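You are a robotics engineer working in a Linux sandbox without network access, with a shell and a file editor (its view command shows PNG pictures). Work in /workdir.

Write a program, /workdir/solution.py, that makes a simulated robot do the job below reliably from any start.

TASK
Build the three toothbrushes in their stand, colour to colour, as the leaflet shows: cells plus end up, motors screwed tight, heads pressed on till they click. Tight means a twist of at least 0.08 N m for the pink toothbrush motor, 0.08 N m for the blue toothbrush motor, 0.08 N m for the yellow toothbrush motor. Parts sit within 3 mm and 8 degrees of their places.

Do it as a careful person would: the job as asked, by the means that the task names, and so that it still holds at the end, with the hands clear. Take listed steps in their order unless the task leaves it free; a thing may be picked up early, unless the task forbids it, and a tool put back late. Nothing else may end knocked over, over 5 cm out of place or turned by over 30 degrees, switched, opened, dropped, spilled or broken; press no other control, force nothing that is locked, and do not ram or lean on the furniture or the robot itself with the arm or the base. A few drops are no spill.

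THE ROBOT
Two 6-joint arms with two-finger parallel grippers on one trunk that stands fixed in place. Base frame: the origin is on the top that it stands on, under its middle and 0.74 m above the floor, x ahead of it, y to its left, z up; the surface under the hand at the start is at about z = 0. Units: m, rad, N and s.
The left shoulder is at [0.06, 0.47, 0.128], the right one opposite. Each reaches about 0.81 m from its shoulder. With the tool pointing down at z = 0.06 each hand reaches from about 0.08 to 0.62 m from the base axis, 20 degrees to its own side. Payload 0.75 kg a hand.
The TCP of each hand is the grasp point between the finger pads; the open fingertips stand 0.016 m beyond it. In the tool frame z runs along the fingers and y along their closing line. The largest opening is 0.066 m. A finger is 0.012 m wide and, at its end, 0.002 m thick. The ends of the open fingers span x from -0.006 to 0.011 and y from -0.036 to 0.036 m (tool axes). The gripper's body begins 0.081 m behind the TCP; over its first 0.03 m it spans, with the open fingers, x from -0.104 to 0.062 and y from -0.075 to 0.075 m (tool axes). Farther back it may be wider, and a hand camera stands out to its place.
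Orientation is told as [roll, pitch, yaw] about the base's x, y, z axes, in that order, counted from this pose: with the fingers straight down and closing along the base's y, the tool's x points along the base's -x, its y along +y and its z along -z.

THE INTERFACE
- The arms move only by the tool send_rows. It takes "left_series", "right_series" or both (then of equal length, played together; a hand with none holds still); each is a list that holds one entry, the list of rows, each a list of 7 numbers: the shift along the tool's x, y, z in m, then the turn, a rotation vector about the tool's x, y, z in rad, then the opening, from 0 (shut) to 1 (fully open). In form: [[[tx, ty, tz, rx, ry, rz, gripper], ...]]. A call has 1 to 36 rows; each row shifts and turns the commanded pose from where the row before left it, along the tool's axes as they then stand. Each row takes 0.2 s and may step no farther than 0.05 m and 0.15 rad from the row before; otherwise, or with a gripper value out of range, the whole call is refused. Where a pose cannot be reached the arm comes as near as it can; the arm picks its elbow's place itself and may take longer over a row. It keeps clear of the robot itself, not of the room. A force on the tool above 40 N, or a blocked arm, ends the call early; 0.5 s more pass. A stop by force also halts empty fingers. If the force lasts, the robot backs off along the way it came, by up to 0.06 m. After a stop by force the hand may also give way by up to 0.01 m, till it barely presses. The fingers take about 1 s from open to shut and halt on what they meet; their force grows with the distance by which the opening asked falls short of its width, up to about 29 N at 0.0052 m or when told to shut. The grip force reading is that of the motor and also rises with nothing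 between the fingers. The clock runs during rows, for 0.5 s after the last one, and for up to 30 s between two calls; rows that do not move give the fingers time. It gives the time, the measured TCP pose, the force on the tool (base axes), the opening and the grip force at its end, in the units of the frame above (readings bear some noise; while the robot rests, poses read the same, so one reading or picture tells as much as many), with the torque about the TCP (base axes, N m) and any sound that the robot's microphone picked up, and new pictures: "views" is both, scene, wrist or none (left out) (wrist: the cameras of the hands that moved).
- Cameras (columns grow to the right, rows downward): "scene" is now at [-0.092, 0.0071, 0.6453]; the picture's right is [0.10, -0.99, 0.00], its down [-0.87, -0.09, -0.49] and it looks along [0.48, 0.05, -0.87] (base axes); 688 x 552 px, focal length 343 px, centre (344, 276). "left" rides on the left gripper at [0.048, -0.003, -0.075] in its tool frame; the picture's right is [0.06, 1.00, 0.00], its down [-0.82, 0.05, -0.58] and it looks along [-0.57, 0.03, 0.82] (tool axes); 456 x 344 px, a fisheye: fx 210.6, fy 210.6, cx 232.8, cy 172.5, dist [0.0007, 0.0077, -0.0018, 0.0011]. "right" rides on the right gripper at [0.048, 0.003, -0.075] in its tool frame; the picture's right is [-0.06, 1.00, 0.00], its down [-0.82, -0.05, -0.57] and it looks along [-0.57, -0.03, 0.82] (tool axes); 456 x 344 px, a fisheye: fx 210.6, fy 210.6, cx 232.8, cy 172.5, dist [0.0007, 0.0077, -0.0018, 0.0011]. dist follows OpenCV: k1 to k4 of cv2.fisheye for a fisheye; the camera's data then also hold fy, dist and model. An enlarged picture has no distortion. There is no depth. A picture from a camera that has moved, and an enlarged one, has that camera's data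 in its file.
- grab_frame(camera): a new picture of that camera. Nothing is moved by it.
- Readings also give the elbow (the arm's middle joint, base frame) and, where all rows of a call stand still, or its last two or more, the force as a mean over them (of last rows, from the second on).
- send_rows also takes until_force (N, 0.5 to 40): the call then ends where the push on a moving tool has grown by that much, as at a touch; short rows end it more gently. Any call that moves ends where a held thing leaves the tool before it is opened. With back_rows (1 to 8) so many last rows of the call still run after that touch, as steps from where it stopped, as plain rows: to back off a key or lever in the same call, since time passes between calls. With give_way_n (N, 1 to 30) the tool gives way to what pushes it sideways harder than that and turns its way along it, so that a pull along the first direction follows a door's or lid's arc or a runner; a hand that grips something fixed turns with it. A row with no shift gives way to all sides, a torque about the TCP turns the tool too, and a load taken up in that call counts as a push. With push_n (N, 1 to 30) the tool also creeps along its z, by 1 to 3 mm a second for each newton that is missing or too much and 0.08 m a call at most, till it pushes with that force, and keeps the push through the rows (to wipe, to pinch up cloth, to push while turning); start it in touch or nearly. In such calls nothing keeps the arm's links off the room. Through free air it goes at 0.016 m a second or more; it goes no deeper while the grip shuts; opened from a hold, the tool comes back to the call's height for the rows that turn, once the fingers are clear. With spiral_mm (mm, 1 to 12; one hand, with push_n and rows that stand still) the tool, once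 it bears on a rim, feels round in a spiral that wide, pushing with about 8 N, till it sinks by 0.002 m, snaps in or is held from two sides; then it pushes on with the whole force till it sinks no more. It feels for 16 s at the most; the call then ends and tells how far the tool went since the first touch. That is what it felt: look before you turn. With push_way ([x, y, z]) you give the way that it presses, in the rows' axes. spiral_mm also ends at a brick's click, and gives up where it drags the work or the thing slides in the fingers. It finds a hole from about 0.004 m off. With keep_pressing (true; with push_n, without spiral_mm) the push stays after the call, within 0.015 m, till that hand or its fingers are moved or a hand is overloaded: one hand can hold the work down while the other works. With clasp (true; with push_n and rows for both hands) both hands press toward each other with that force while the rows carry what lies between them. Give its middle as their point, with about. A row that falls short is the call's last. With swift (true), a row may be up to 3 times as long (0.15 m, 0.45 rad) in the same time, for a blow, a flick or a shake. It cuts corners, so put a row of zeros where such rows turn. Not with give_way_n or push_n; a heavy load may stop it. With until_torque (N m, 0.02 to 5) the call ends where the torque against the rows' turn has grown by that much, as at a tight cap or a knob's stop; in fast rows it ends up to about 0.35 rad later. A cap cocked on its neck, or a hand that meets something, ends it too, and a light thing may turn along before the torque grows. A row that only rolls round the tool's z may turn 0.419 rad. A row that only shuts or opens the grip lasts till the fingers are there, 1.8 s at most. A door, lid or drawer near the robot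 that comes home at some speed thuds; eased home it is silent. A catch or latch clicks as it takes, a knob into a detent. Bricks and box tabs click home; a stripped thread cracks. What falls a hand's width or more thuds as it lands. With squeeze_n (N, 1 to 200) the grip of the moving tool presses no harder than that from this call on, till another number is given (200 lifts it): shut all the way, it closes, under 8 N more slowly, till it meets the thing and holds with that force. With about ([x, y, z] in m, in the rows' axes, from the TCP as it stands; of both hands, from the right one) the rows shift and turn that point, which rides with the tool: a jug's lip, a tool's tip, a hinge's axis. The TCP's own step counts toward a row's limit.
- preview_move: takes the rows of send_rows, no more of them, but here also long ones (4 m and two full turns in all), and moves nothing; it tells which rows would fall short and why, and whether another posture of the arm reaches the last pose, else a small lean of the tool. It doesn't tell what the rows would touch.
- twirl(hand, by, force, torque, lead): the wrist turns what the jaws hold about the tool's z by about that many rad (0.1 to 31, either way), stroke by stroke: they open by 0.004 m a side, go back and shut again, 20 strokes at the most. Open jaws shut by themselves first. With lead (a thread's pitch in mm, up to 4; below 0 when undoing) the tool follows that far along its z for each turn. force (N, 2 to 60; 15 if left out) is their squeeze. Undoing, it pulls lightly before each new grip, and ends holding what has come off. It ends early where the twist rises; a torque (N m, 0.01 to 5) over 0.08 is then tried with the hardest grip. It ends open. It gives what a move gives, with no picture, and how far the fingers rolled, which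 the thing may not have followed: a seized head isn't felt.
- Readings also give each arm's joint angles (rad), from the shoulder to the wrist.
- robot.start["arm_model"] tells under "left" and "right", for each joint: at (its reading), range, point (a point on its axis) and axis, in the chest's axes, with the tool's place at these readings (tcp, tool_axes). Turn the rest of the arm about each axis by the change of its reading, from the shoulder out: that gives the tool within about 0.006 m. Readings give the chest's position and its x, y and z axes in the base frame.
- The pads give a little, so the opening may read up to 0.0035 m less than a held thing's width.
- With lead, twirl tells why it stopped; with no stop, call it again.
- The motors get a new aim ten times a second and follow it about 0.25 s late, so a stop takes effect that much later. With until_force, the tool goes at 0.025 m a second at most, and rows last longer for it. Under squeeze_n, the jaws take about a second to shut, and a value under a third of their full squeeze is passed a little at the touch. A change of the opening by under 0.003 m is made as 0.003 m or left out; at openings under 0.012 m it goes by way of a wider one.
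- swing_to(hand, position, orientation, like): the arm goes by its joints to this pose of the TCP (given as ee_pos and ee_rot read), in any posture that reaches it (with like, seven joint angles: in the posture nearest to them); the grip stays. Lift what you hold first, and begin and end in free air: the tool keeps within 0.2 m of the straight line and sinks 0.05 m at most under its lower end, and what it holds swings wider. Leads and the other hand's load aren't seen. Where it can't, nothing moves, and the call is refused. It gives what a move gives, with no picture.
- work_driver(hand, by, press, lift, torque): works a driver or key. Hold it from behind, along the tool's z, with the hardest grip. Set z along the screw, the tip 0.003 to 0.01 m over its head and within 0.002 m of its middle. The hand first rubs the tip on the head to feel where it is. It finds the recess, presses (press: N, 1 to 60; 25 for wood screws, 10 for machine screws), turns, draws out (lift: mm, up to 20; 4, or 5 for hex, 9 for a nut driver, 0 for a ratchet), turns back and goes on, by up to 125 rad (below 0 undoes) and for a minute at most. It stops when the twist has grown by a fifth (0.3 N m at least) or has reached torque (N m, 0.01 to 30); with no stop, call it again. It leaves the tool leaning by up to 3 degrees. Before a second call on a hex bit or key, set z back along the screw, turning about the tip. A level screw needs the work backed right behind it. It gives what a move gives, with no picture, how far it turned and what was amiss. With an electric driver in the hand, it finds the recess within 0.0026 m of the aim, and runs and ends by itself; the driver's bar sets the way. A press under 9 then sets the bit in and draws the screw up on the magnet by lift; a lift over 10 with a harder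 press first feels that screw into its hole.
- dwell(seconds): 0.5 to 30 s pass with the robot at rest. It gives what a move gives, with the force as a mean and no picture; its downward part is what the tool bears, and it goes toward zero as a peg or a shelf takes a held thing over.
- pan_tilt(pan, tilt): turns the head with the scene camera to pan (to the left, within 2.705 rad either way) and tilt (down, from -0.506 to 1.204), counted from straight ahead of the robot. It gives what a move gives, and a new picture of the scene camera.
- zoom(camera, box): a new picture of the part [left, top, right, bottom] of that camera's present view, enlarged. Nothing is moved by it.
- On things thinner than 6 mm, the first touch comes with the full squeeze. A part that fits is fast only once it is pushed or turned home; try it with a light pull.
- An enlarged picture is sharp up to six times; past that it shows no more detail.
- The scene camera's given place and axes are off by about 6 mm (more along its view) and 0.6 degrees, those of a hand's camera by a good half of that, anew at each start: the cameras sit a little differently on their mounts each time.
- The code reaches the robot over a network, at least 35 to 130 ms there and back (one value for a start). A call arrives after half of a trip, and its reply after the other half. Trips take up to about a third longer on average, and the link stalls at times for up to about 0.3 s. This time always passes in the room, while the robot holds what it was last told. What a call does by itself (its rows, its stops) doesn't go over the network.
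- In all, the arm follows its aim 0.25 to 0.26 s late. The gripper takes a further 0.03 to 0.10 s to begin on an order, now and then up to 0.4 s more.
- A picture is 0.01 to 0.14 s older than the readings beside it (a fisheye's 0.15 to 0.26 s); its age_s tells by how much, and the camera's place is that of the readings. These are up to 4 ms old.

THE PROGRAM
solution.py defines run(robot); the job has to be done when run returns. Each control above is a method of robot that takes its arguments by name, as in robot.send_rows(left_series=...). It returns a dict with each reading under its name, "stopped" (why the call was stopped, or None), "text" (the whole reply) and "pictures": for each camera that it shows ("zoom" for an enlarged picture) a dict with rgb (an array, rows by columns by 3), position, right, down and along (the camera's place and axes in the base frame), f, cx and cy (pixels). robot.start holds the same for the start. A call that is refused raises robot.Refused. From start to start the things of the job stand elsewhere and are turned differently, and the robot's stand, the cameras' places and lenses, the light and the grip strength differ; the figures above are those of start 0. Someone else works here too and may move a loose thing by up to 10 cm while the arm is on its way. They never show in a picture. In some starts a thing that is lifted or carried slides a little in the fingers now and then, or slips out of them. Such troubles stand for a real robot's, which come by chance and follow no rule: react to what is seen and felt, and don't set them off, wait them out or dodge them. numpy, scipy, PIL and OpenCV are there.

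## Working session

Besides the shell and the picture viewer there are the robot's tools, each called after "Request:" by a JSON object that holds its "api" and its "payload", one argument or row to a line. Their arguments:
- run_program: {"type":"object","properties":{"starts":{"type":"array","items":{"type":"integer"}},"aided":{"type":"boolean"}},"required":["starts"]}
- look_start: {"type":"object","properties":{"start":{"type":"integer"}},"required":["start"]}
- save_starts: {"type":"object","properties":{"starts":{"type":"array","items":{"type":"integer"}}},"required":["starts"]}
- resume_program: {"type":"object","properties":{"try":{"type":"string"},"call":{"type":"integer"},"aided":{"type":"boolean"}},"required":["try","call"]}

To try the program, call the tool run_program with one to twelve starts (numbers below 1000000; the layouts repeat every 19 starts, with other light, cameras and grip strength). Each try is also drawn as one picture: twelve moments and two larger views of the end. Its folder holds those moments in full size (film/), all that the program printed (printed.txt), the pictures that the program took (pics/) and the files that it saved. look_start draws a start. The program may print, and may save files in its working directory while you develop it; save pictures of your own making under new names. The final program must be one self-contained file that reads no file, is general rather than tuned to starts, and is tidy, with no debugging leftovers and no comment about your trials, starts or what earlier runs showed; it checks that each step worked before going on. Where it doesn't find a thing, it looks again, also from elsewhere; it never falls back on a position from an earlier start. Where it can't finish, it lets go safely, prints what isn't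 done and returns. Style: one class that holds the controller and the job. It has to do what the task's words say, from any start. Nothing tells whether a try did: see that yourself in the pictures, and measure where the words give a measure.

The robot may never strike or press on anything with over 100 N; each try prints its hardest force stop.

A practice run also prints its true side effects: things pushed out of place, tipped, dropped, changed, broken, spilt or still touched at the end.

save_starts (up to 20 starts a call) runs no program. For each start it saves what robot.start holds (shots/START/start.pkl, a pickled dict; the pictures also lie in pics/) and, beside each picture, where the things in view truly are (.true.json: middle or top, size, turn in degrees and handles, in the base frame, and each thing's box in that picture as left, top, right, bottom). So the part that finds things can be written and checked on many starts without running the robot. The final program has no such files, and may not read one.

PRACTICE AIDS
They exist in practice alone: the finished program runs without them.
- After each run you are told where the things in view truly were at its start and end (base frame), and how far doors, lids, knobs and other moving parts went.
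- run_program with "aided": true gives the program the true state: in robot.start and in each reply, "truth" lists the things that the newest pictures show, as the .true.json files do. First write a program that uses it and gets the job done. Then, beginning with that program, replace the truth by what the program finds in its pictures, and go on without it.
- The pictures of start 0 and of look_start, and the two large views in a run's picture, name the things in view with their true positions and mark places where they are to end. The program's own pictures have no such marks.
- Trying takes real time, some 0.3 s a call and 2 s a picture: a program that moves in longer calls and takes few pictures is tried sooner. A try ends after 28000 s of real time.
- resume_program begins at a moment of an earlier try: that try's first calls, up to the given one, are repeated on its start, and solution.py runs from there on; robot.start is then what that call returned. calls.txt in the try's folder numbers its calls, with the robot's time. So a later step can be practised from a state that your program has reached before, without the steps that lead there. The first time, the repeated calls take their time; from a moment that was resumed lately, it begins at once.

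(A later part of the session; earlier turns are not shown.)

```bash
cd /workdir && ls -la . src dev && wc -l src/*.py
```

```text
.:
total 48
drwxr-xr-x  9 agent agent 4096 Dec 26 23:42 .
drwxr-xr-x 22 root  root  4096 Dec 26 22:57 ..
drwxr-xr-x  4 agent agent 4096 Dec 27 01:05 dev
-rw-r--r--  1 agent agent  426 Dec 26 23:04 mont.py
drwxr-xr-x  2 agent agent 4096 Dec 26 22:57 pics
drwxr-xr-x 29 agent agent 4096 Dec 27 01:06 runs
drwxr-xr-x 21 agent agent 4096 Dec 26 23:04 shots
-rw-r--r--  1 agent agent 3488 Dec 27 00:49 solution.py
drwxr-xr-x  2 agent agent 4096 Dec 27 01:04 src
drwxr-xr-x  3 agent agent 4096 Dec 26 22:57 start0
drwxr-xr-x  2 agent agent 4096 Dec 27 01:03 v

dev:
total 180
drwxr-xr-x 4 agent agent  4096 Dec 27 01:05 .
drwxr-xr-x 9 agent agent  4096 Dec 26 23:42 ..
drwxr-xr-x 2 agent agent  4096 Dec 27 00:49 __pycache__
-rw-r--r-- 1 agent agent  1053 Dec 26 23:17 cam.py
-rw-r--r-- 1 agent agent  1114 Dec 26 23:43 core.py
-rw-r--r-- 1 agent agent  2440 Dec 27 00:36 exp.py
-rw-r--r-- 1 agent agent  4928 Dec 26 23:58 exp1.py
-rw-r--r-- 1 agent agent  5097 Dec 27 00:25 exp2.py
-rw-r--r-- 1 agent agent  2491 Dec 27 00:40 exp3.py
-rw-r--r-- 1 agent agent  2110 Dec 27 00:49 exp4.py
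-rw-r--r-- 1 agent agent  3488 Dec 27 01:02 exp5.py
-rw-r--r-- 1 agent agent  1446 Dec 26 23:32 kin.py
-rw-r--r-- 1 agent agent  2168 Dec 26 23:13 lib.py
-rw-r--r-- 1 agent agent  1273 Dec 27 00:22 m1.py
drwxr-xr-x 3 agent agent  4096 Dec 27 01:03 old
-rw-r--r-- 1 agent agent  1766 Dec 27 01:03 p1.py
-rw-r--r-- 1 agent agent  1009 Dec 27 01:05 p2.py
-rw-r--r-- 1 agent agent   914 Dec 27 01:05 p3.py
-rw-r--r-- 1 agent agent  1853 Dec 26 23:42 s1.py
-rw-r--r-- 1 agent agent  3844 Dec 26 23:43 s2.py
-rw-r--r-- 1 agent agent  4588 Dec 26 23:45 s3.py
-rw-r--r-- 1 agent agent  1959 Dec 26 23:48 s4.py
-rw-r--r-- 1 agent agent  2774 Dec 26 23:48 s5.py
-rw-r--r-- 1 agent agent   798 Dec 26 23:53 s6.py
-rw-r--r-- 1 agent agent  1282 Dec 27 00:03 s7.py
-rw-r--r-- 1 agent agent  1354 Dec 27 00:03 s8.py
-rw-r--r-- 1 agent agent   445 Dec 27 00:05 s9.py
-rw-r--r-- 1 agent agent   759 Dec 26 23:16 sheet.py
-rw-r--r-- 1 agent agent  1125 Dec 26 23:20 t1.py
-rw-r--r-- 1 agent agent  1797 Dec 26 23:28 t2.py
-rw-r--r-- 1 agent agent  2566 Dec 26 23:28 t3.py
-rw-r--r-- 1 agent agent  2420 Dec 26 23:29 t4.py
-rw-r--r-- 1 agent agent   852 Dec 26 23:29 t5.py
-rw-r--r-- 1 agent agent  3067 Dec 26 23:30 t6.py
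-rw-r--r-- 1 agent agent  1789 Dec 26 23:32 t7.py
-rw-r--r-- 1 agent agent  1790 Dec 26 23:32 t8.py
-rw-r--r-- 1 agent agent   521 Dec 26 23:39 tr.py
-rw-r--r-- 1 agent agent   796 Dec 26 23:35 truth.py
-rw-r--r-- 1 agent agent 13106 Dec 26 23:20 vis.py

src:
total 72
drwxr-xr-x 2 agent agent  4096 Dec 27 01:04 .
drwxr-xr-x 9 agent agent  4096 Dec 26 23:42 ..
-rw-r--r-- 1 agent agent  5791 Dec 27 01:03 a_geometry.py
-rw-r--r-- 1 agent agent  5407 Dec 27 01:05 b_things.py
-rw-r--r-- 1 agent agent  8580 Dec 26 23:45 c_vision.py
-rw-r--r-- 1 agent agent  6501 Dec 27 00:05 d_arm.py
-rw-r--r-- 1 agent agent 13829 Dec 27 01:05 e_plan.py
-rw-r--r-- 1 agent agent 11024 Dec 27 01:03 g_control.py
  155 src/a_geometry.py
   98 src/b_things.py
  161 src/c_vision.py
  133 src/d_arm.py
  255 src/e_plan.py
  195 src/g_control.py
  997 total
```

```bash
cd /workdir && cat src/a_geometry.py src/b_things.py src/c_vision.py
```

```text
"""Builds three battery toothbrushes in their stand with a two-armed robot.

The world frame is that of the work board: its origin lies on the table under the middle of the stand, y runs along
the stand towards the pink pocket and x points away from the labels. A part's own frame has its origin in the middle
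of its foot and z along its axis. Poses are 4 x 4 matrices, units are m, rad and N.
"""
from functools import cache
from itertools import combinations
from types import SimpleNamespace as Record

import cv2
import numpy as np
from scipy.spatial import ConvexHull
from scipy.spatial.transform import Rotation

X, Y, Z = np.eye(3)
PINK, BLUE, YELLOW, PURPLE, WHITE, BLACK, GREEN, WOOD = range(8)
ANY = -1


# ---------------------------------------------------------------------------------------------------------------------
# Poses

def frame(position=(0, 0, 0), axes=np.eye(3)):
    pose = np.eye(4)
    pose[:3, 3], pose[:3, :3] = position, axes
    return pose


def rotation(vector):
    return cv2.Rodrigues(np.asarray(vector, float))[0]


def inverse(pose):
    return frame(-pose[:3, :3].T @ pose[:3, 3], pose[:3, :3].T)


def apply(pose, points):
    return np.asarray(points, float) @ pose[:3, :3].T + pose[:3, 3]


def norm(vectors):
    return np.sqrt(np.sum(np.square(vectors), axis=-1))


def unit(vectors):
    return np.asarray(vectors, float) / np.maximum(norm(vectors), 1e-12)[..., None]


def cross(a, b):
    return a[..., [1, 2, 0]] * b[..., [2, 0, 1]] - a[..., [2, 0, 1]] * b[..., [1, 2, 0]]


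def angle_between(a, b):
    return np.arccos(np.clip(unit(a) @ unit(b), -1, 1))


def turn_onto(a, b):
    """The least rotation that takes direction a to direction b."""
    return rotation(unit(cross(a, b)) * angle_between(a, b))


def shifted(pose, shift):
    return frame(pose[:3, 3] + shift, pose[:3, :3])


def nudged(pose, step):
    """The pose shifted by step[:3] and turned about its own origin by step[3:], both in the outer axes."""
    return frame(pose[:3, 3] + step[:3], rotation(step[3:]) @ pose[:3, :3])


def offset(pose, reference):
    """The step that nudges the reference to the pose."""
    turn = Rotation.from_matrix(pose[:3, :3] @ reference[:3, :3].T).as_rotvec()
    return np.concatenate([pose[:3, 3] - reference[:3, 3], turn])


def ramp(value, zero, one):
    return np.clip((value - zero) / (one - zero), 0, 1)


# ---------------------------------------------------------------------------------------------------------------------
# Shapes: convex solids and flat marks, each with its colour and the colour expected beyond its outline

def solid(points, colour, beyond=ANY):
    points = np.asarray(points, float)
    hull = ConvexHull(points)
    planes, face = np.unique(hull.equations.round(6), axis=0, return_inverse=True)
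    face = face.ravel()
    edges = np.array([(*np.delete(hull.simplices[i], k), face[i], face[j]) for i, row in enumerate(hull.neighbors)
                      for k, j in enumerate(row) if i < j and face[i] != face[j]])
    centre = (points.max(0) + points.min(0)) / 2
    return Record(points=points[hull.vertices], planes=planes, ends=points[edges[:, :2]], faces=edges[:, 2:],
                  centre=centre, radius=norm(points - centre).max(), colour=colour, beyond=beyond)


def mark(corners, facing, colour, beyond=ANY, hole=False):
    corners = np.asarray(corners, float)
    return Record(points=corners, planes=None, ends=np.stack([corners, np.roll(corners, -1, 0)], 1), facing=facing,
                  centre=corners.mean(0), colour=colour, beyond=beyond, hole=hole)


def circle(radius, height, at=(0, 0), sides=24):
    angles = np.arange(sides) * 2 * np.pi / sides
    return np.column_stack([at[0] + radius * np.cos(angles), at[1] + radius * np.sin(angles), np.full(sides, height)])


def rounded_square(half_x, half_y, height, power):
    points = circle(1, height, sides=32)
    points[:, :2] = np.sign(points[:, :2]) * np.abs(points[:, :2]) ** (2 / power) * [half_x, half_y]
    return points


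def rectangle(xs, ys, height):
    return np.array([(xs[0], ys[0], height), (xs[1], ys[0], height), (xs[1], ys[1], height), (xs[0], ys[1], height)])


def lathe(profile, colour, beyond=ANY, at=(0, 0)):
    return solid(np.vstack([circle(radius, height, at) for radius, height in profile]), colour, beyond)


def block(xs, ys, zs, colour, beyond=ANY, bevel=0.0):
    corners = np.vstack([rectangle(xs, ys, z) for z in zs])
    inward = np.sign(corners.mean(0) - corners) * bevel
    return solid(np.vstack([corners + inward * (1 - axis) for axis in (X, Y, Z)]), colour, beyond)


def silhouette(shape, eye):
    """The edges that make up the shape's outline as seen from the eye."""
    if shape.planes is None:
        return shape.ends if unit(eye - shape.centre) @ shape.facing > 0.2 else shape.ends[:0]
    front = shape.planes[:, :3] @ eye + shape.planes[:, 3] > 0
    return shape.ends[front[shape.faces[:, 0]] != front[shape.faces[:, 1]]]


def hidden_by(shapes, eye, points, slack=0.0005):
    """Which of the points lie behind or within one of the solids."""
    rays = points - eye
    length = norm(rays)
    hidden = np.zeros(len(points), bool)
    for shape in shapes:
        if shape.planes is None:
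            continue
        towards = shape.centre - eye
        near = towards @ towards - (rays @ towards / length) ** 2 < shape.radius ** 2
        if near.any():
            start = shape.planes[:, :3] @ eye + shape.planes[:, 3] + slack / 2
            slope = rays[near] @ shape.planes[:, :3].T + 1e-12
            crossing = -start / slope
            enter = np.where(slope < 0, crossing, 0).max(1)
            leave = np.where(slope > 0, crossing, np.inf).min(1)
            hidden[near] |= (enter < leave) & (enter < 1 - slack / length[near])
    return hidden


# ---------------------------------------------------------------------------------------------------------------------
# The things of the job

COLOUR_NAMES = {PINK: 'pink', BLUE: 'blue', YELLOW: 'yellow', PURPLE: 'dry'}
POCKET_Y = {PINK: 0.062, BLUE: 0.0, YELLOW: -0.062}
BOARD_HALF, BOARD_TOP, STAND_TOP = np.array([0.095, 0.280]), 0.014, 0.050
HOLDER_Y = (0.135, 0.191, 0.247)


def board_shapes():
    shapes = [block((-0.0301, 0.0301), (-0.0941, 0.0941), (BOARD_TOP, STAND_TOP), WHITE, GREEN, 0.0013),
              block((-0.0343, 0.0343), (-0.0985, 0.0985), (BOARD_TOP, 0.019), BLACK, GREEN),
              mark(rectangle((-0.092, 0.092), (-0.2769, 0.2769), 0.0143), Z, GREEN, WOOD)]
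    for y in HOLDER_Y:
        shapes += [block((0.0451, 0.0749), (y - 0.0168, y + 0.0168), (BOARD_TOP, 0.022), BLACK, GREEN),
                   lathe([(0.0115, BOARD_TOP), (0.0115, 0.028)], BLACK, GREEN, (-0.030, y)),
                   lathe([(0.009, BOARD_TOP), (0.009, 0.024)], BLACK, GREEN, (0.060, -y))]
    for colour, y in POCKET_Y.items():
        front = rectangle((0.0236, 0.0465), (y - 0.0172, y + 0.0172), -0.0301)[:, ::-1]
        shapes += [mark(rectangle((-0.0263, -0.0156), (y - 0.0128, y + 0.0128), STAND_TOP), Z, colour, WHITE),
                   mark(front, -X, colour, WHITE)]
    return shapes


def part_shapes(kind, colour):
    if kind == 'handle':
        body = [rounded_square(0.0111 - inset, 0.0130 - inset, height, 3.2)
                for inset, height in ((0.0016, 0), (0, 0.002), (0, 0.0605), (0.0016, 0.0623))]
        return [solid(np.vstack(body), colour), lathe([(0.0095, 0.0615), (0.0095, 0.070)], WHITE),
                mark(circle(0.0075, 0.070), Z, WHITE, hole=True)]
    if kind == 'cell':
        return [lathe([(0.0071, 0), (0.0071, 0.0338)], PURPLE), lathe([(0.0071, 0.0338), (0.0071, 0.0487)], WHITE)]
    if kind == 'motor':
        return [lathe([(0.0126, 0), (0.0126, 0.034), (0.009, 0.0598)], colour),
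                lathe([(0.004, 0.059), (0.004, 0.080), (0.0024, 0.082)], WHITE)]
    if kind == 'ring':
        return [lathe([(0.009, 0), (0.009, 0.008)], colour)]
    return [lathe([(0.0071, 0), (0.0071, 0.015)], WHITE), lathe([(0.0071, 0.015), (0.0058, 0.0267)], colour),
            lathe([(0.0058, 0.0267), (0.0032, 0.039)], WHITE), lathe([(0.0032, 0.038), (0.0029, 0.053)], WHITE),
            block((-0.0022, 0.0028), (-0.0053, 0.0053), (0.052, 0.0753), WHITE, bevel=0.001),
            block((-0.011, -0.0022), (-0.0042, 0.0042), (0.0565, 0.0728), colour)]


BOARD = board_shapes()


# The parts in the leaflet's order. bulk: cylinders (radius, from, to) that fill the part; grips: the heights on the part
# at which the pads may take it, each with the place along the tool's z where its axis then crosses them; mouth: the
# height at which its foot meets what takes it; seat: the height at which it is let go; fits: the spins at which it fits.
SPINS = np.radians(np.arange(0, 360, 15))
FORMS = {
    'handle': Record(length=0.070, width=0.023, bulk=[(0.013, 0, 0.062), (0.0095, 0.062, 0.070)],
                     grips=[(0.050, 0.009), (0.040, 0.009)], mouth=STAND_TOP, seat=0.026, fits=[0, 12]),
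    'cell': Record(length=0.050, width=0.014, bulk=[(0.007, 0, 0.050)],
                   grips=[(0.042, 0.0115), (0.042, 0.0135), (0.025, 0.012)], mouth=0.096, seat=0.060, fits=range(24)),
    'motor': Record(length=0.082, width=0.025, bulk=[(0.0126, 0, 0.045), (0.0105, 0.045, 0.060), (0.004, 0.060, 0.082)],
                    grips=[(0.029, 0.009), (0.017, 0.0105), (0.042, 0.0105)], mouth=0.107, seat=0.094, fits=range(24)),
    'ring': Record(length=0.008, width=0.018, bulk=[(0.009, 0, 0.008)],
                   grips=[(0.0045, 0.0135)], mouth=0.170, seat=0.150, fits=range(24)),
    'head': Record(length=0.075, width=0.014, bulk=[(0.007, 0, 0.035), (0.005, 0.035, 0.052), (0.009, 0.052, 0.075)],
                   grips=[(0.012, 0.009), (0.013, 0.0125)], mouth=0.170, seat=0.156, fits=[0])}
SCREWED_SEAT = 0.088


def make_part(kind, colour):
    return Record(kind=kind, colour=colour, name=f'{COLOUR_NAMES[colour]} {kind}', form=FORMS[kind],
                  shapes=part_shapes(kind, colour), pose=None, pocket=None)


def seat_pose(part, pocket):
    return frame((0, POCKET_Y[pocket], part.form.seat))


def ground(points):
    """The height of the board or the table under the points."""
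    return np.where(np.all(np.abs(points[..., :2]) < BOARD_HALF, axis=-1), BOARD_TOP, 0.0)


def standing(spots):
    """The poses of a part that stands on these spots."""
    poses = np.tile(np.eye(4), (len(spots), 1, 1))
    poses[:, :2, 3], poses[:, 2, 3] = spots, ground(spots)
    return poses


def lying(form, spots, heading):
    """The poses of a part that lies with its middle over these spots, its top towards the heading and its x down."""
    along, (radius, _, _) = rotation(heading * Z) @ X, form.bulk[0]
    body = max(high for size, _, high in form.bulk if size > 0.75 * radius)
    middles = np.column_stack([spots, np.zeros(len(spots))])
    foot, top = (middles + along * (height - form.length / 2) for height in (0, body))
    foot[:, 2], top[:, 2] = ground(foot) + radius, ground(top) + radius
    poses = np.tile(np.eye(4), (len(spots), 1, 1))
    poses[:, :3, 1], poses[:, :3, 2], poses[:, :3, 3] = cross(Z, along), unit(top - foot), foot
    poses[:, :3, 0] = cross(poses[:, :3, 1], poses[:, :3, 2])
    return poses


# ---------------------------------------------------------------------------------------------------------------------
# Pictures

def colour_shares(rgb):
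    """How well each pixel matches each of the eight colours, from 0 to 1."""
    hue, saturation, value = cv2.split(cv2.cvtColor(rgb, cv2.COLOR_RGB2HSV))
    hue = np.where(hue < 12, hue + 360, hue)
    lit = ramp(value, 0.10, 0.18)

    def band(a, b, c, d):
        return np.minimum(ramp(hue, a, b), ramp(hue, d, c))
    return np.dstack([
        band(298, 315, 352, 365) * ramp(saturation, 0.15, 0.28) * lit,
        band(188, 198, 224, 236) * ramp(saturation, 0.25, 0.42) * lit,
        band(41, 47, 66, 80) * ramp(saturation, 0.42, 0.62) * lit,
        band(232, 244, 285, 300) * ramp(saturation, 0.22, 0.38) * lit,
        ramp(saturation, 0.27, 0.15) * ramp(value, 0.26, 0.38),
        ramp(value, 0.33, 0.22) * ramp(saturation * value, 0.11, 0.06),
        band(85, 110, 178, 192) * ramp(saturation, 0.10, 0.20) * ramp(value, 0.06, 0.12),
        band(12, 22, 42, 48) * ramp(saturation, 0.18, 0.30) * lit]).astype(np.float32)


def white_gains(rgb):
    """Channel gains that take the colour cast out of a camera's pictures."""
    _, saturation, value = cv2.split(cv2.cvtColor(rgb, cv2.COLOR_RGB2HSV))
    pale = rgb[(saturation < 55) & (value > 130) & (value < 245)]
    white = np.median(pale, axis=0) if len(pale) > 200 else np.ones(3)
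    return white.mean() / white


def told_pose(picture):
    """The camera's pose in the base frame as the robot tells it."""
    u, _, v = np.linalg.svd(np.column_stack([picture['right'], picture['down'], picture['along']]))
    return frame(picture['position'], u @ v)


def make_view(picture, gains, pose):
    """A picture made ready for measuring; covers lists the (shapes, pose) of what may hide things in it."""
    rgb = cv2.GaussianBlur(picture['rgb'].astype(np.float32) * np.float32(gains / 255), (0, 0), 0.6)
    return Record(rgb=rgb, pose=pose, f=picture['f'], centre=np.array([picture['cx'], picture['cy']]) - 0.45,
                  dist=picture['dist'] if picture.get('model') == 'fisheye' else None,
                  size=np.array(rgb.shape[1::-1]), covers=[])


def project(view, points):
    local = (points - view.pose[:3, 3]) @ view.pose[:3, :3]
    if view.dist is None:
        scale = 1 / np.maximum(local[..., 2], 1e-4)
    else:
        radius = norm(local[..., :2]) + 1e-12
        angle = np.minimum(np.arctan2(radius, local[..., 2]), 1.45)
        scale = angle * np.polyval([*view.dist[::-1], 1], angle ** 2) / radius
    return view.f * scale[..., None] * local[..., :2] + view.centre


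def rays(view, pixels):
    """The directions in which the pixels look."""
    flat = (np.asarray(pixels, float) - view.centre) / view.f
    if view.dist is None:
        return unit(np.concatenate([flat, np.ones_like(flat[..., :1])], axis=-1)) @ view.pose[:3, :3].T
    angle = bent = norm(flat)[..., None]
    for _ in range(3):
        angle = bent / np.polyval([*view.dist[::-1], 1], angle ** 2)
    return np.concatenate([unit(flat) * np.sin(angle), np.cos(angle)], axis=-1) @ view.pose[:3, :3].T


def in_picture(view, pixels, margin=3):
    inside = np.all((pixels > margin) & (pixels < view.size - 1 - margin), axis=-1)
    return inside if view.dist is None else inside & (norm(pixels - view.centre) < 1.08 * view.f)


def covered(view, points, covers):
    hidden = np.zeros(len(points), bool)
    for shapes, pose in covers:
        back = inverse(pose)
        hidden |= hidden_by(shapes, apply(back, view.pose[:3, 3]), apply(back, points))
    return hidden


def outline(view, shapes, pose, covers, spacing):
    """The visible points of the shapes' outlines; rows of point, outward direction, colour, colour beyond, shape."""
    eye = apply(inverse(pose), view.pose[:3, 3])
    rows = [np.zeros((0, 9))]
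    for number, shape in enumerate(shapes):
        ends = silhouette(shape, eye)
        if not len(ends):
            continue
        along = ends[:, 1] - ends[:, 0]
        spans = norm(cross(unit(ends[:, 0] - eye), unit(ends[:, 1] - eye))) * view.f / spacing + 1e-9
        total = np.cumsum(spans)
        at = np.arange(0.5, total[-1], max(1, total[-1] / 160))
        edge = np.searchsorted(total, at)
        points = ends[edge, 1] - along[edge] * ((total[edge] - at) / spans[edge])[:, None]
        outward = unit(cross(points - eye, along[edge]))
        outward *= np.sign(np.sum(outward * (points - shape.centre), axis=1))[:, None]
        if shape.planes is None and shape.hole:
            outward = -outward
        rows.append(np.hstack([points, outward, np.tile([shape.colour, shape.beyond, number], (len(points), 1))]))
    rows = np.vstack(rows)
    rows = rows[in_picture(view, project(view, apply(pose, rows[:, :3])))]
    return rows[~covered(view, apply(pose, rows[:, :3]), [(shapes, pose), *view.covers, *covers])]


def find_edges(view, rows, pose, reach):
    """Searches up to reach pixels across each outline point; gives the edge pixels, normals and qualities."""
    points, outward = apply(pose, rows[:, :3]), rows[:, 3:6] @ pose[:3, :3].T
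    at = project(view, points)
    tangent = unit(project(view, points + 1e-5 * cross(unit(points - view.pose[:3, 3]), outward)) - at)
    normal = tangent[:, ::-1] * [1, -1]
    normal *= np.sign(np.sum(normal * (project(view, points + 1e-5 * outward) - at), axis=1))[:, None]
    pad, count = 3, 2 * reach + 1
    steps = np.arange(-reach - pad, reach + pad + 1)
    grid = at[:, None] + steps[:, None] * normal[:, None]
    rgb = sum(cv2.remap(view.rgb, (grid + k * tangent[:, None]).astype(np.float32), None, cv2.INTER_LINEAR,
                        borderMode=cv2.BORDER_REPLICATE) for k in (-1, 0, 1)) / 3
    shares = colour_shares(rgb)
    index, colour, beyond = np.arange(len(rows)), rows[:, 6].astype(int), rows[:, 7].astype(int)
    own = shares[index, :, colour]
    other = np.where((beyond == ANY)[:, None], 1 - own, shares[index, :, beyond])
    slope = norm(rgb[:, 2:] - rgb[:, :-2])
    before, peak, after = (slope[:, pad + k:pad + k + count] for k in (-2, -1, 0))
    quality = (np.maximum(own[:, :count], own[:, 1:count + 1])
               * np.maximum(other[:, 2 * pad:], other[:, 2 * pad - 1:-1])
               * ramp(peak, 0.02, 0.12) * (peak >= before) * (peak >= after) * in_picture(view, grid[:, pad:-pad], 2))
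    best = np.argmax(quality * (0.3 + peak) * np.exp(-0.5 * (steps[pad:-pad] / reach) ** 2), axis=1)
    a, b, c = before[index, best], peak[index, best], after[index, best]
    shift = best - reach + np.clip(0.5 * (a - c) / np.minimum(a - 2 * b + c, -1e-6), -0.5, 0.5)
    return at + shift[:, None] * normal, normal, quality[index, best]


def fit(views, shapes, start, spread, reaches=(12, 6, 3, 2), covers=(), spacing=5):
    """Moves the shapes from the start pose till their outlines lie on the edges in the views.

    spread is the covariance of the start pose. The result holds the pose, the information that the edges give on it,
    the number of outline points that met an edge (hits) and their share of all that should be visible.
    """
    pose, weight = start, np.linalg.inv(spread)
    for reach in reaches:
        expected, seen = 0, []
        for view in views:
            rows = outline(view, shapes, pose, covers, spacing)
            expected += len(rows)
            if len(rows):
                pixels, normals, quality = find_edges(view, rows, pose, reach)
                good = quality > 0.2
                seen.append((view, rows[good], pixels[good], normals[good], quality[good]))
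        for scale in (0.6 * reach, 0.3 * reach, max(0.15 * reach, 0.5)):
            information, gradient, hits = np.zeros((6, 6)), np.zeros(6), 0
            for view, rows, pixels, normals, quality in seen:
                points = apply(pose, rows[:, :3])
                moved = np.sum((project(view, points + 1e-5 * np.eye(4, 3)[:, None]) - pixels) * normals, axis=-1)
                errors, slopes = moved[3], (moved[:3] - moved[3]).T / 1e-5
                slopes = np.hstack([slopes, cross(points - pose[:3, 3], slopes)])
                weighted = slopes.T * quality / (1 + (errors / scale) ** 2) ** 2 / max(scale, 1) ** 2
                information += weighted @ slopes
                gradient += weighted @ errors
                hits += np.sum(np.abs(errors) < 1.2)
            pose = nudged(pose, -np.linalg.solve(information + weight, gradient + weight @ offset(pose, start)))
    return Record(pose=pose, information=information, hits=hits, share=hits / max(expected, 1), seen=seen)
```

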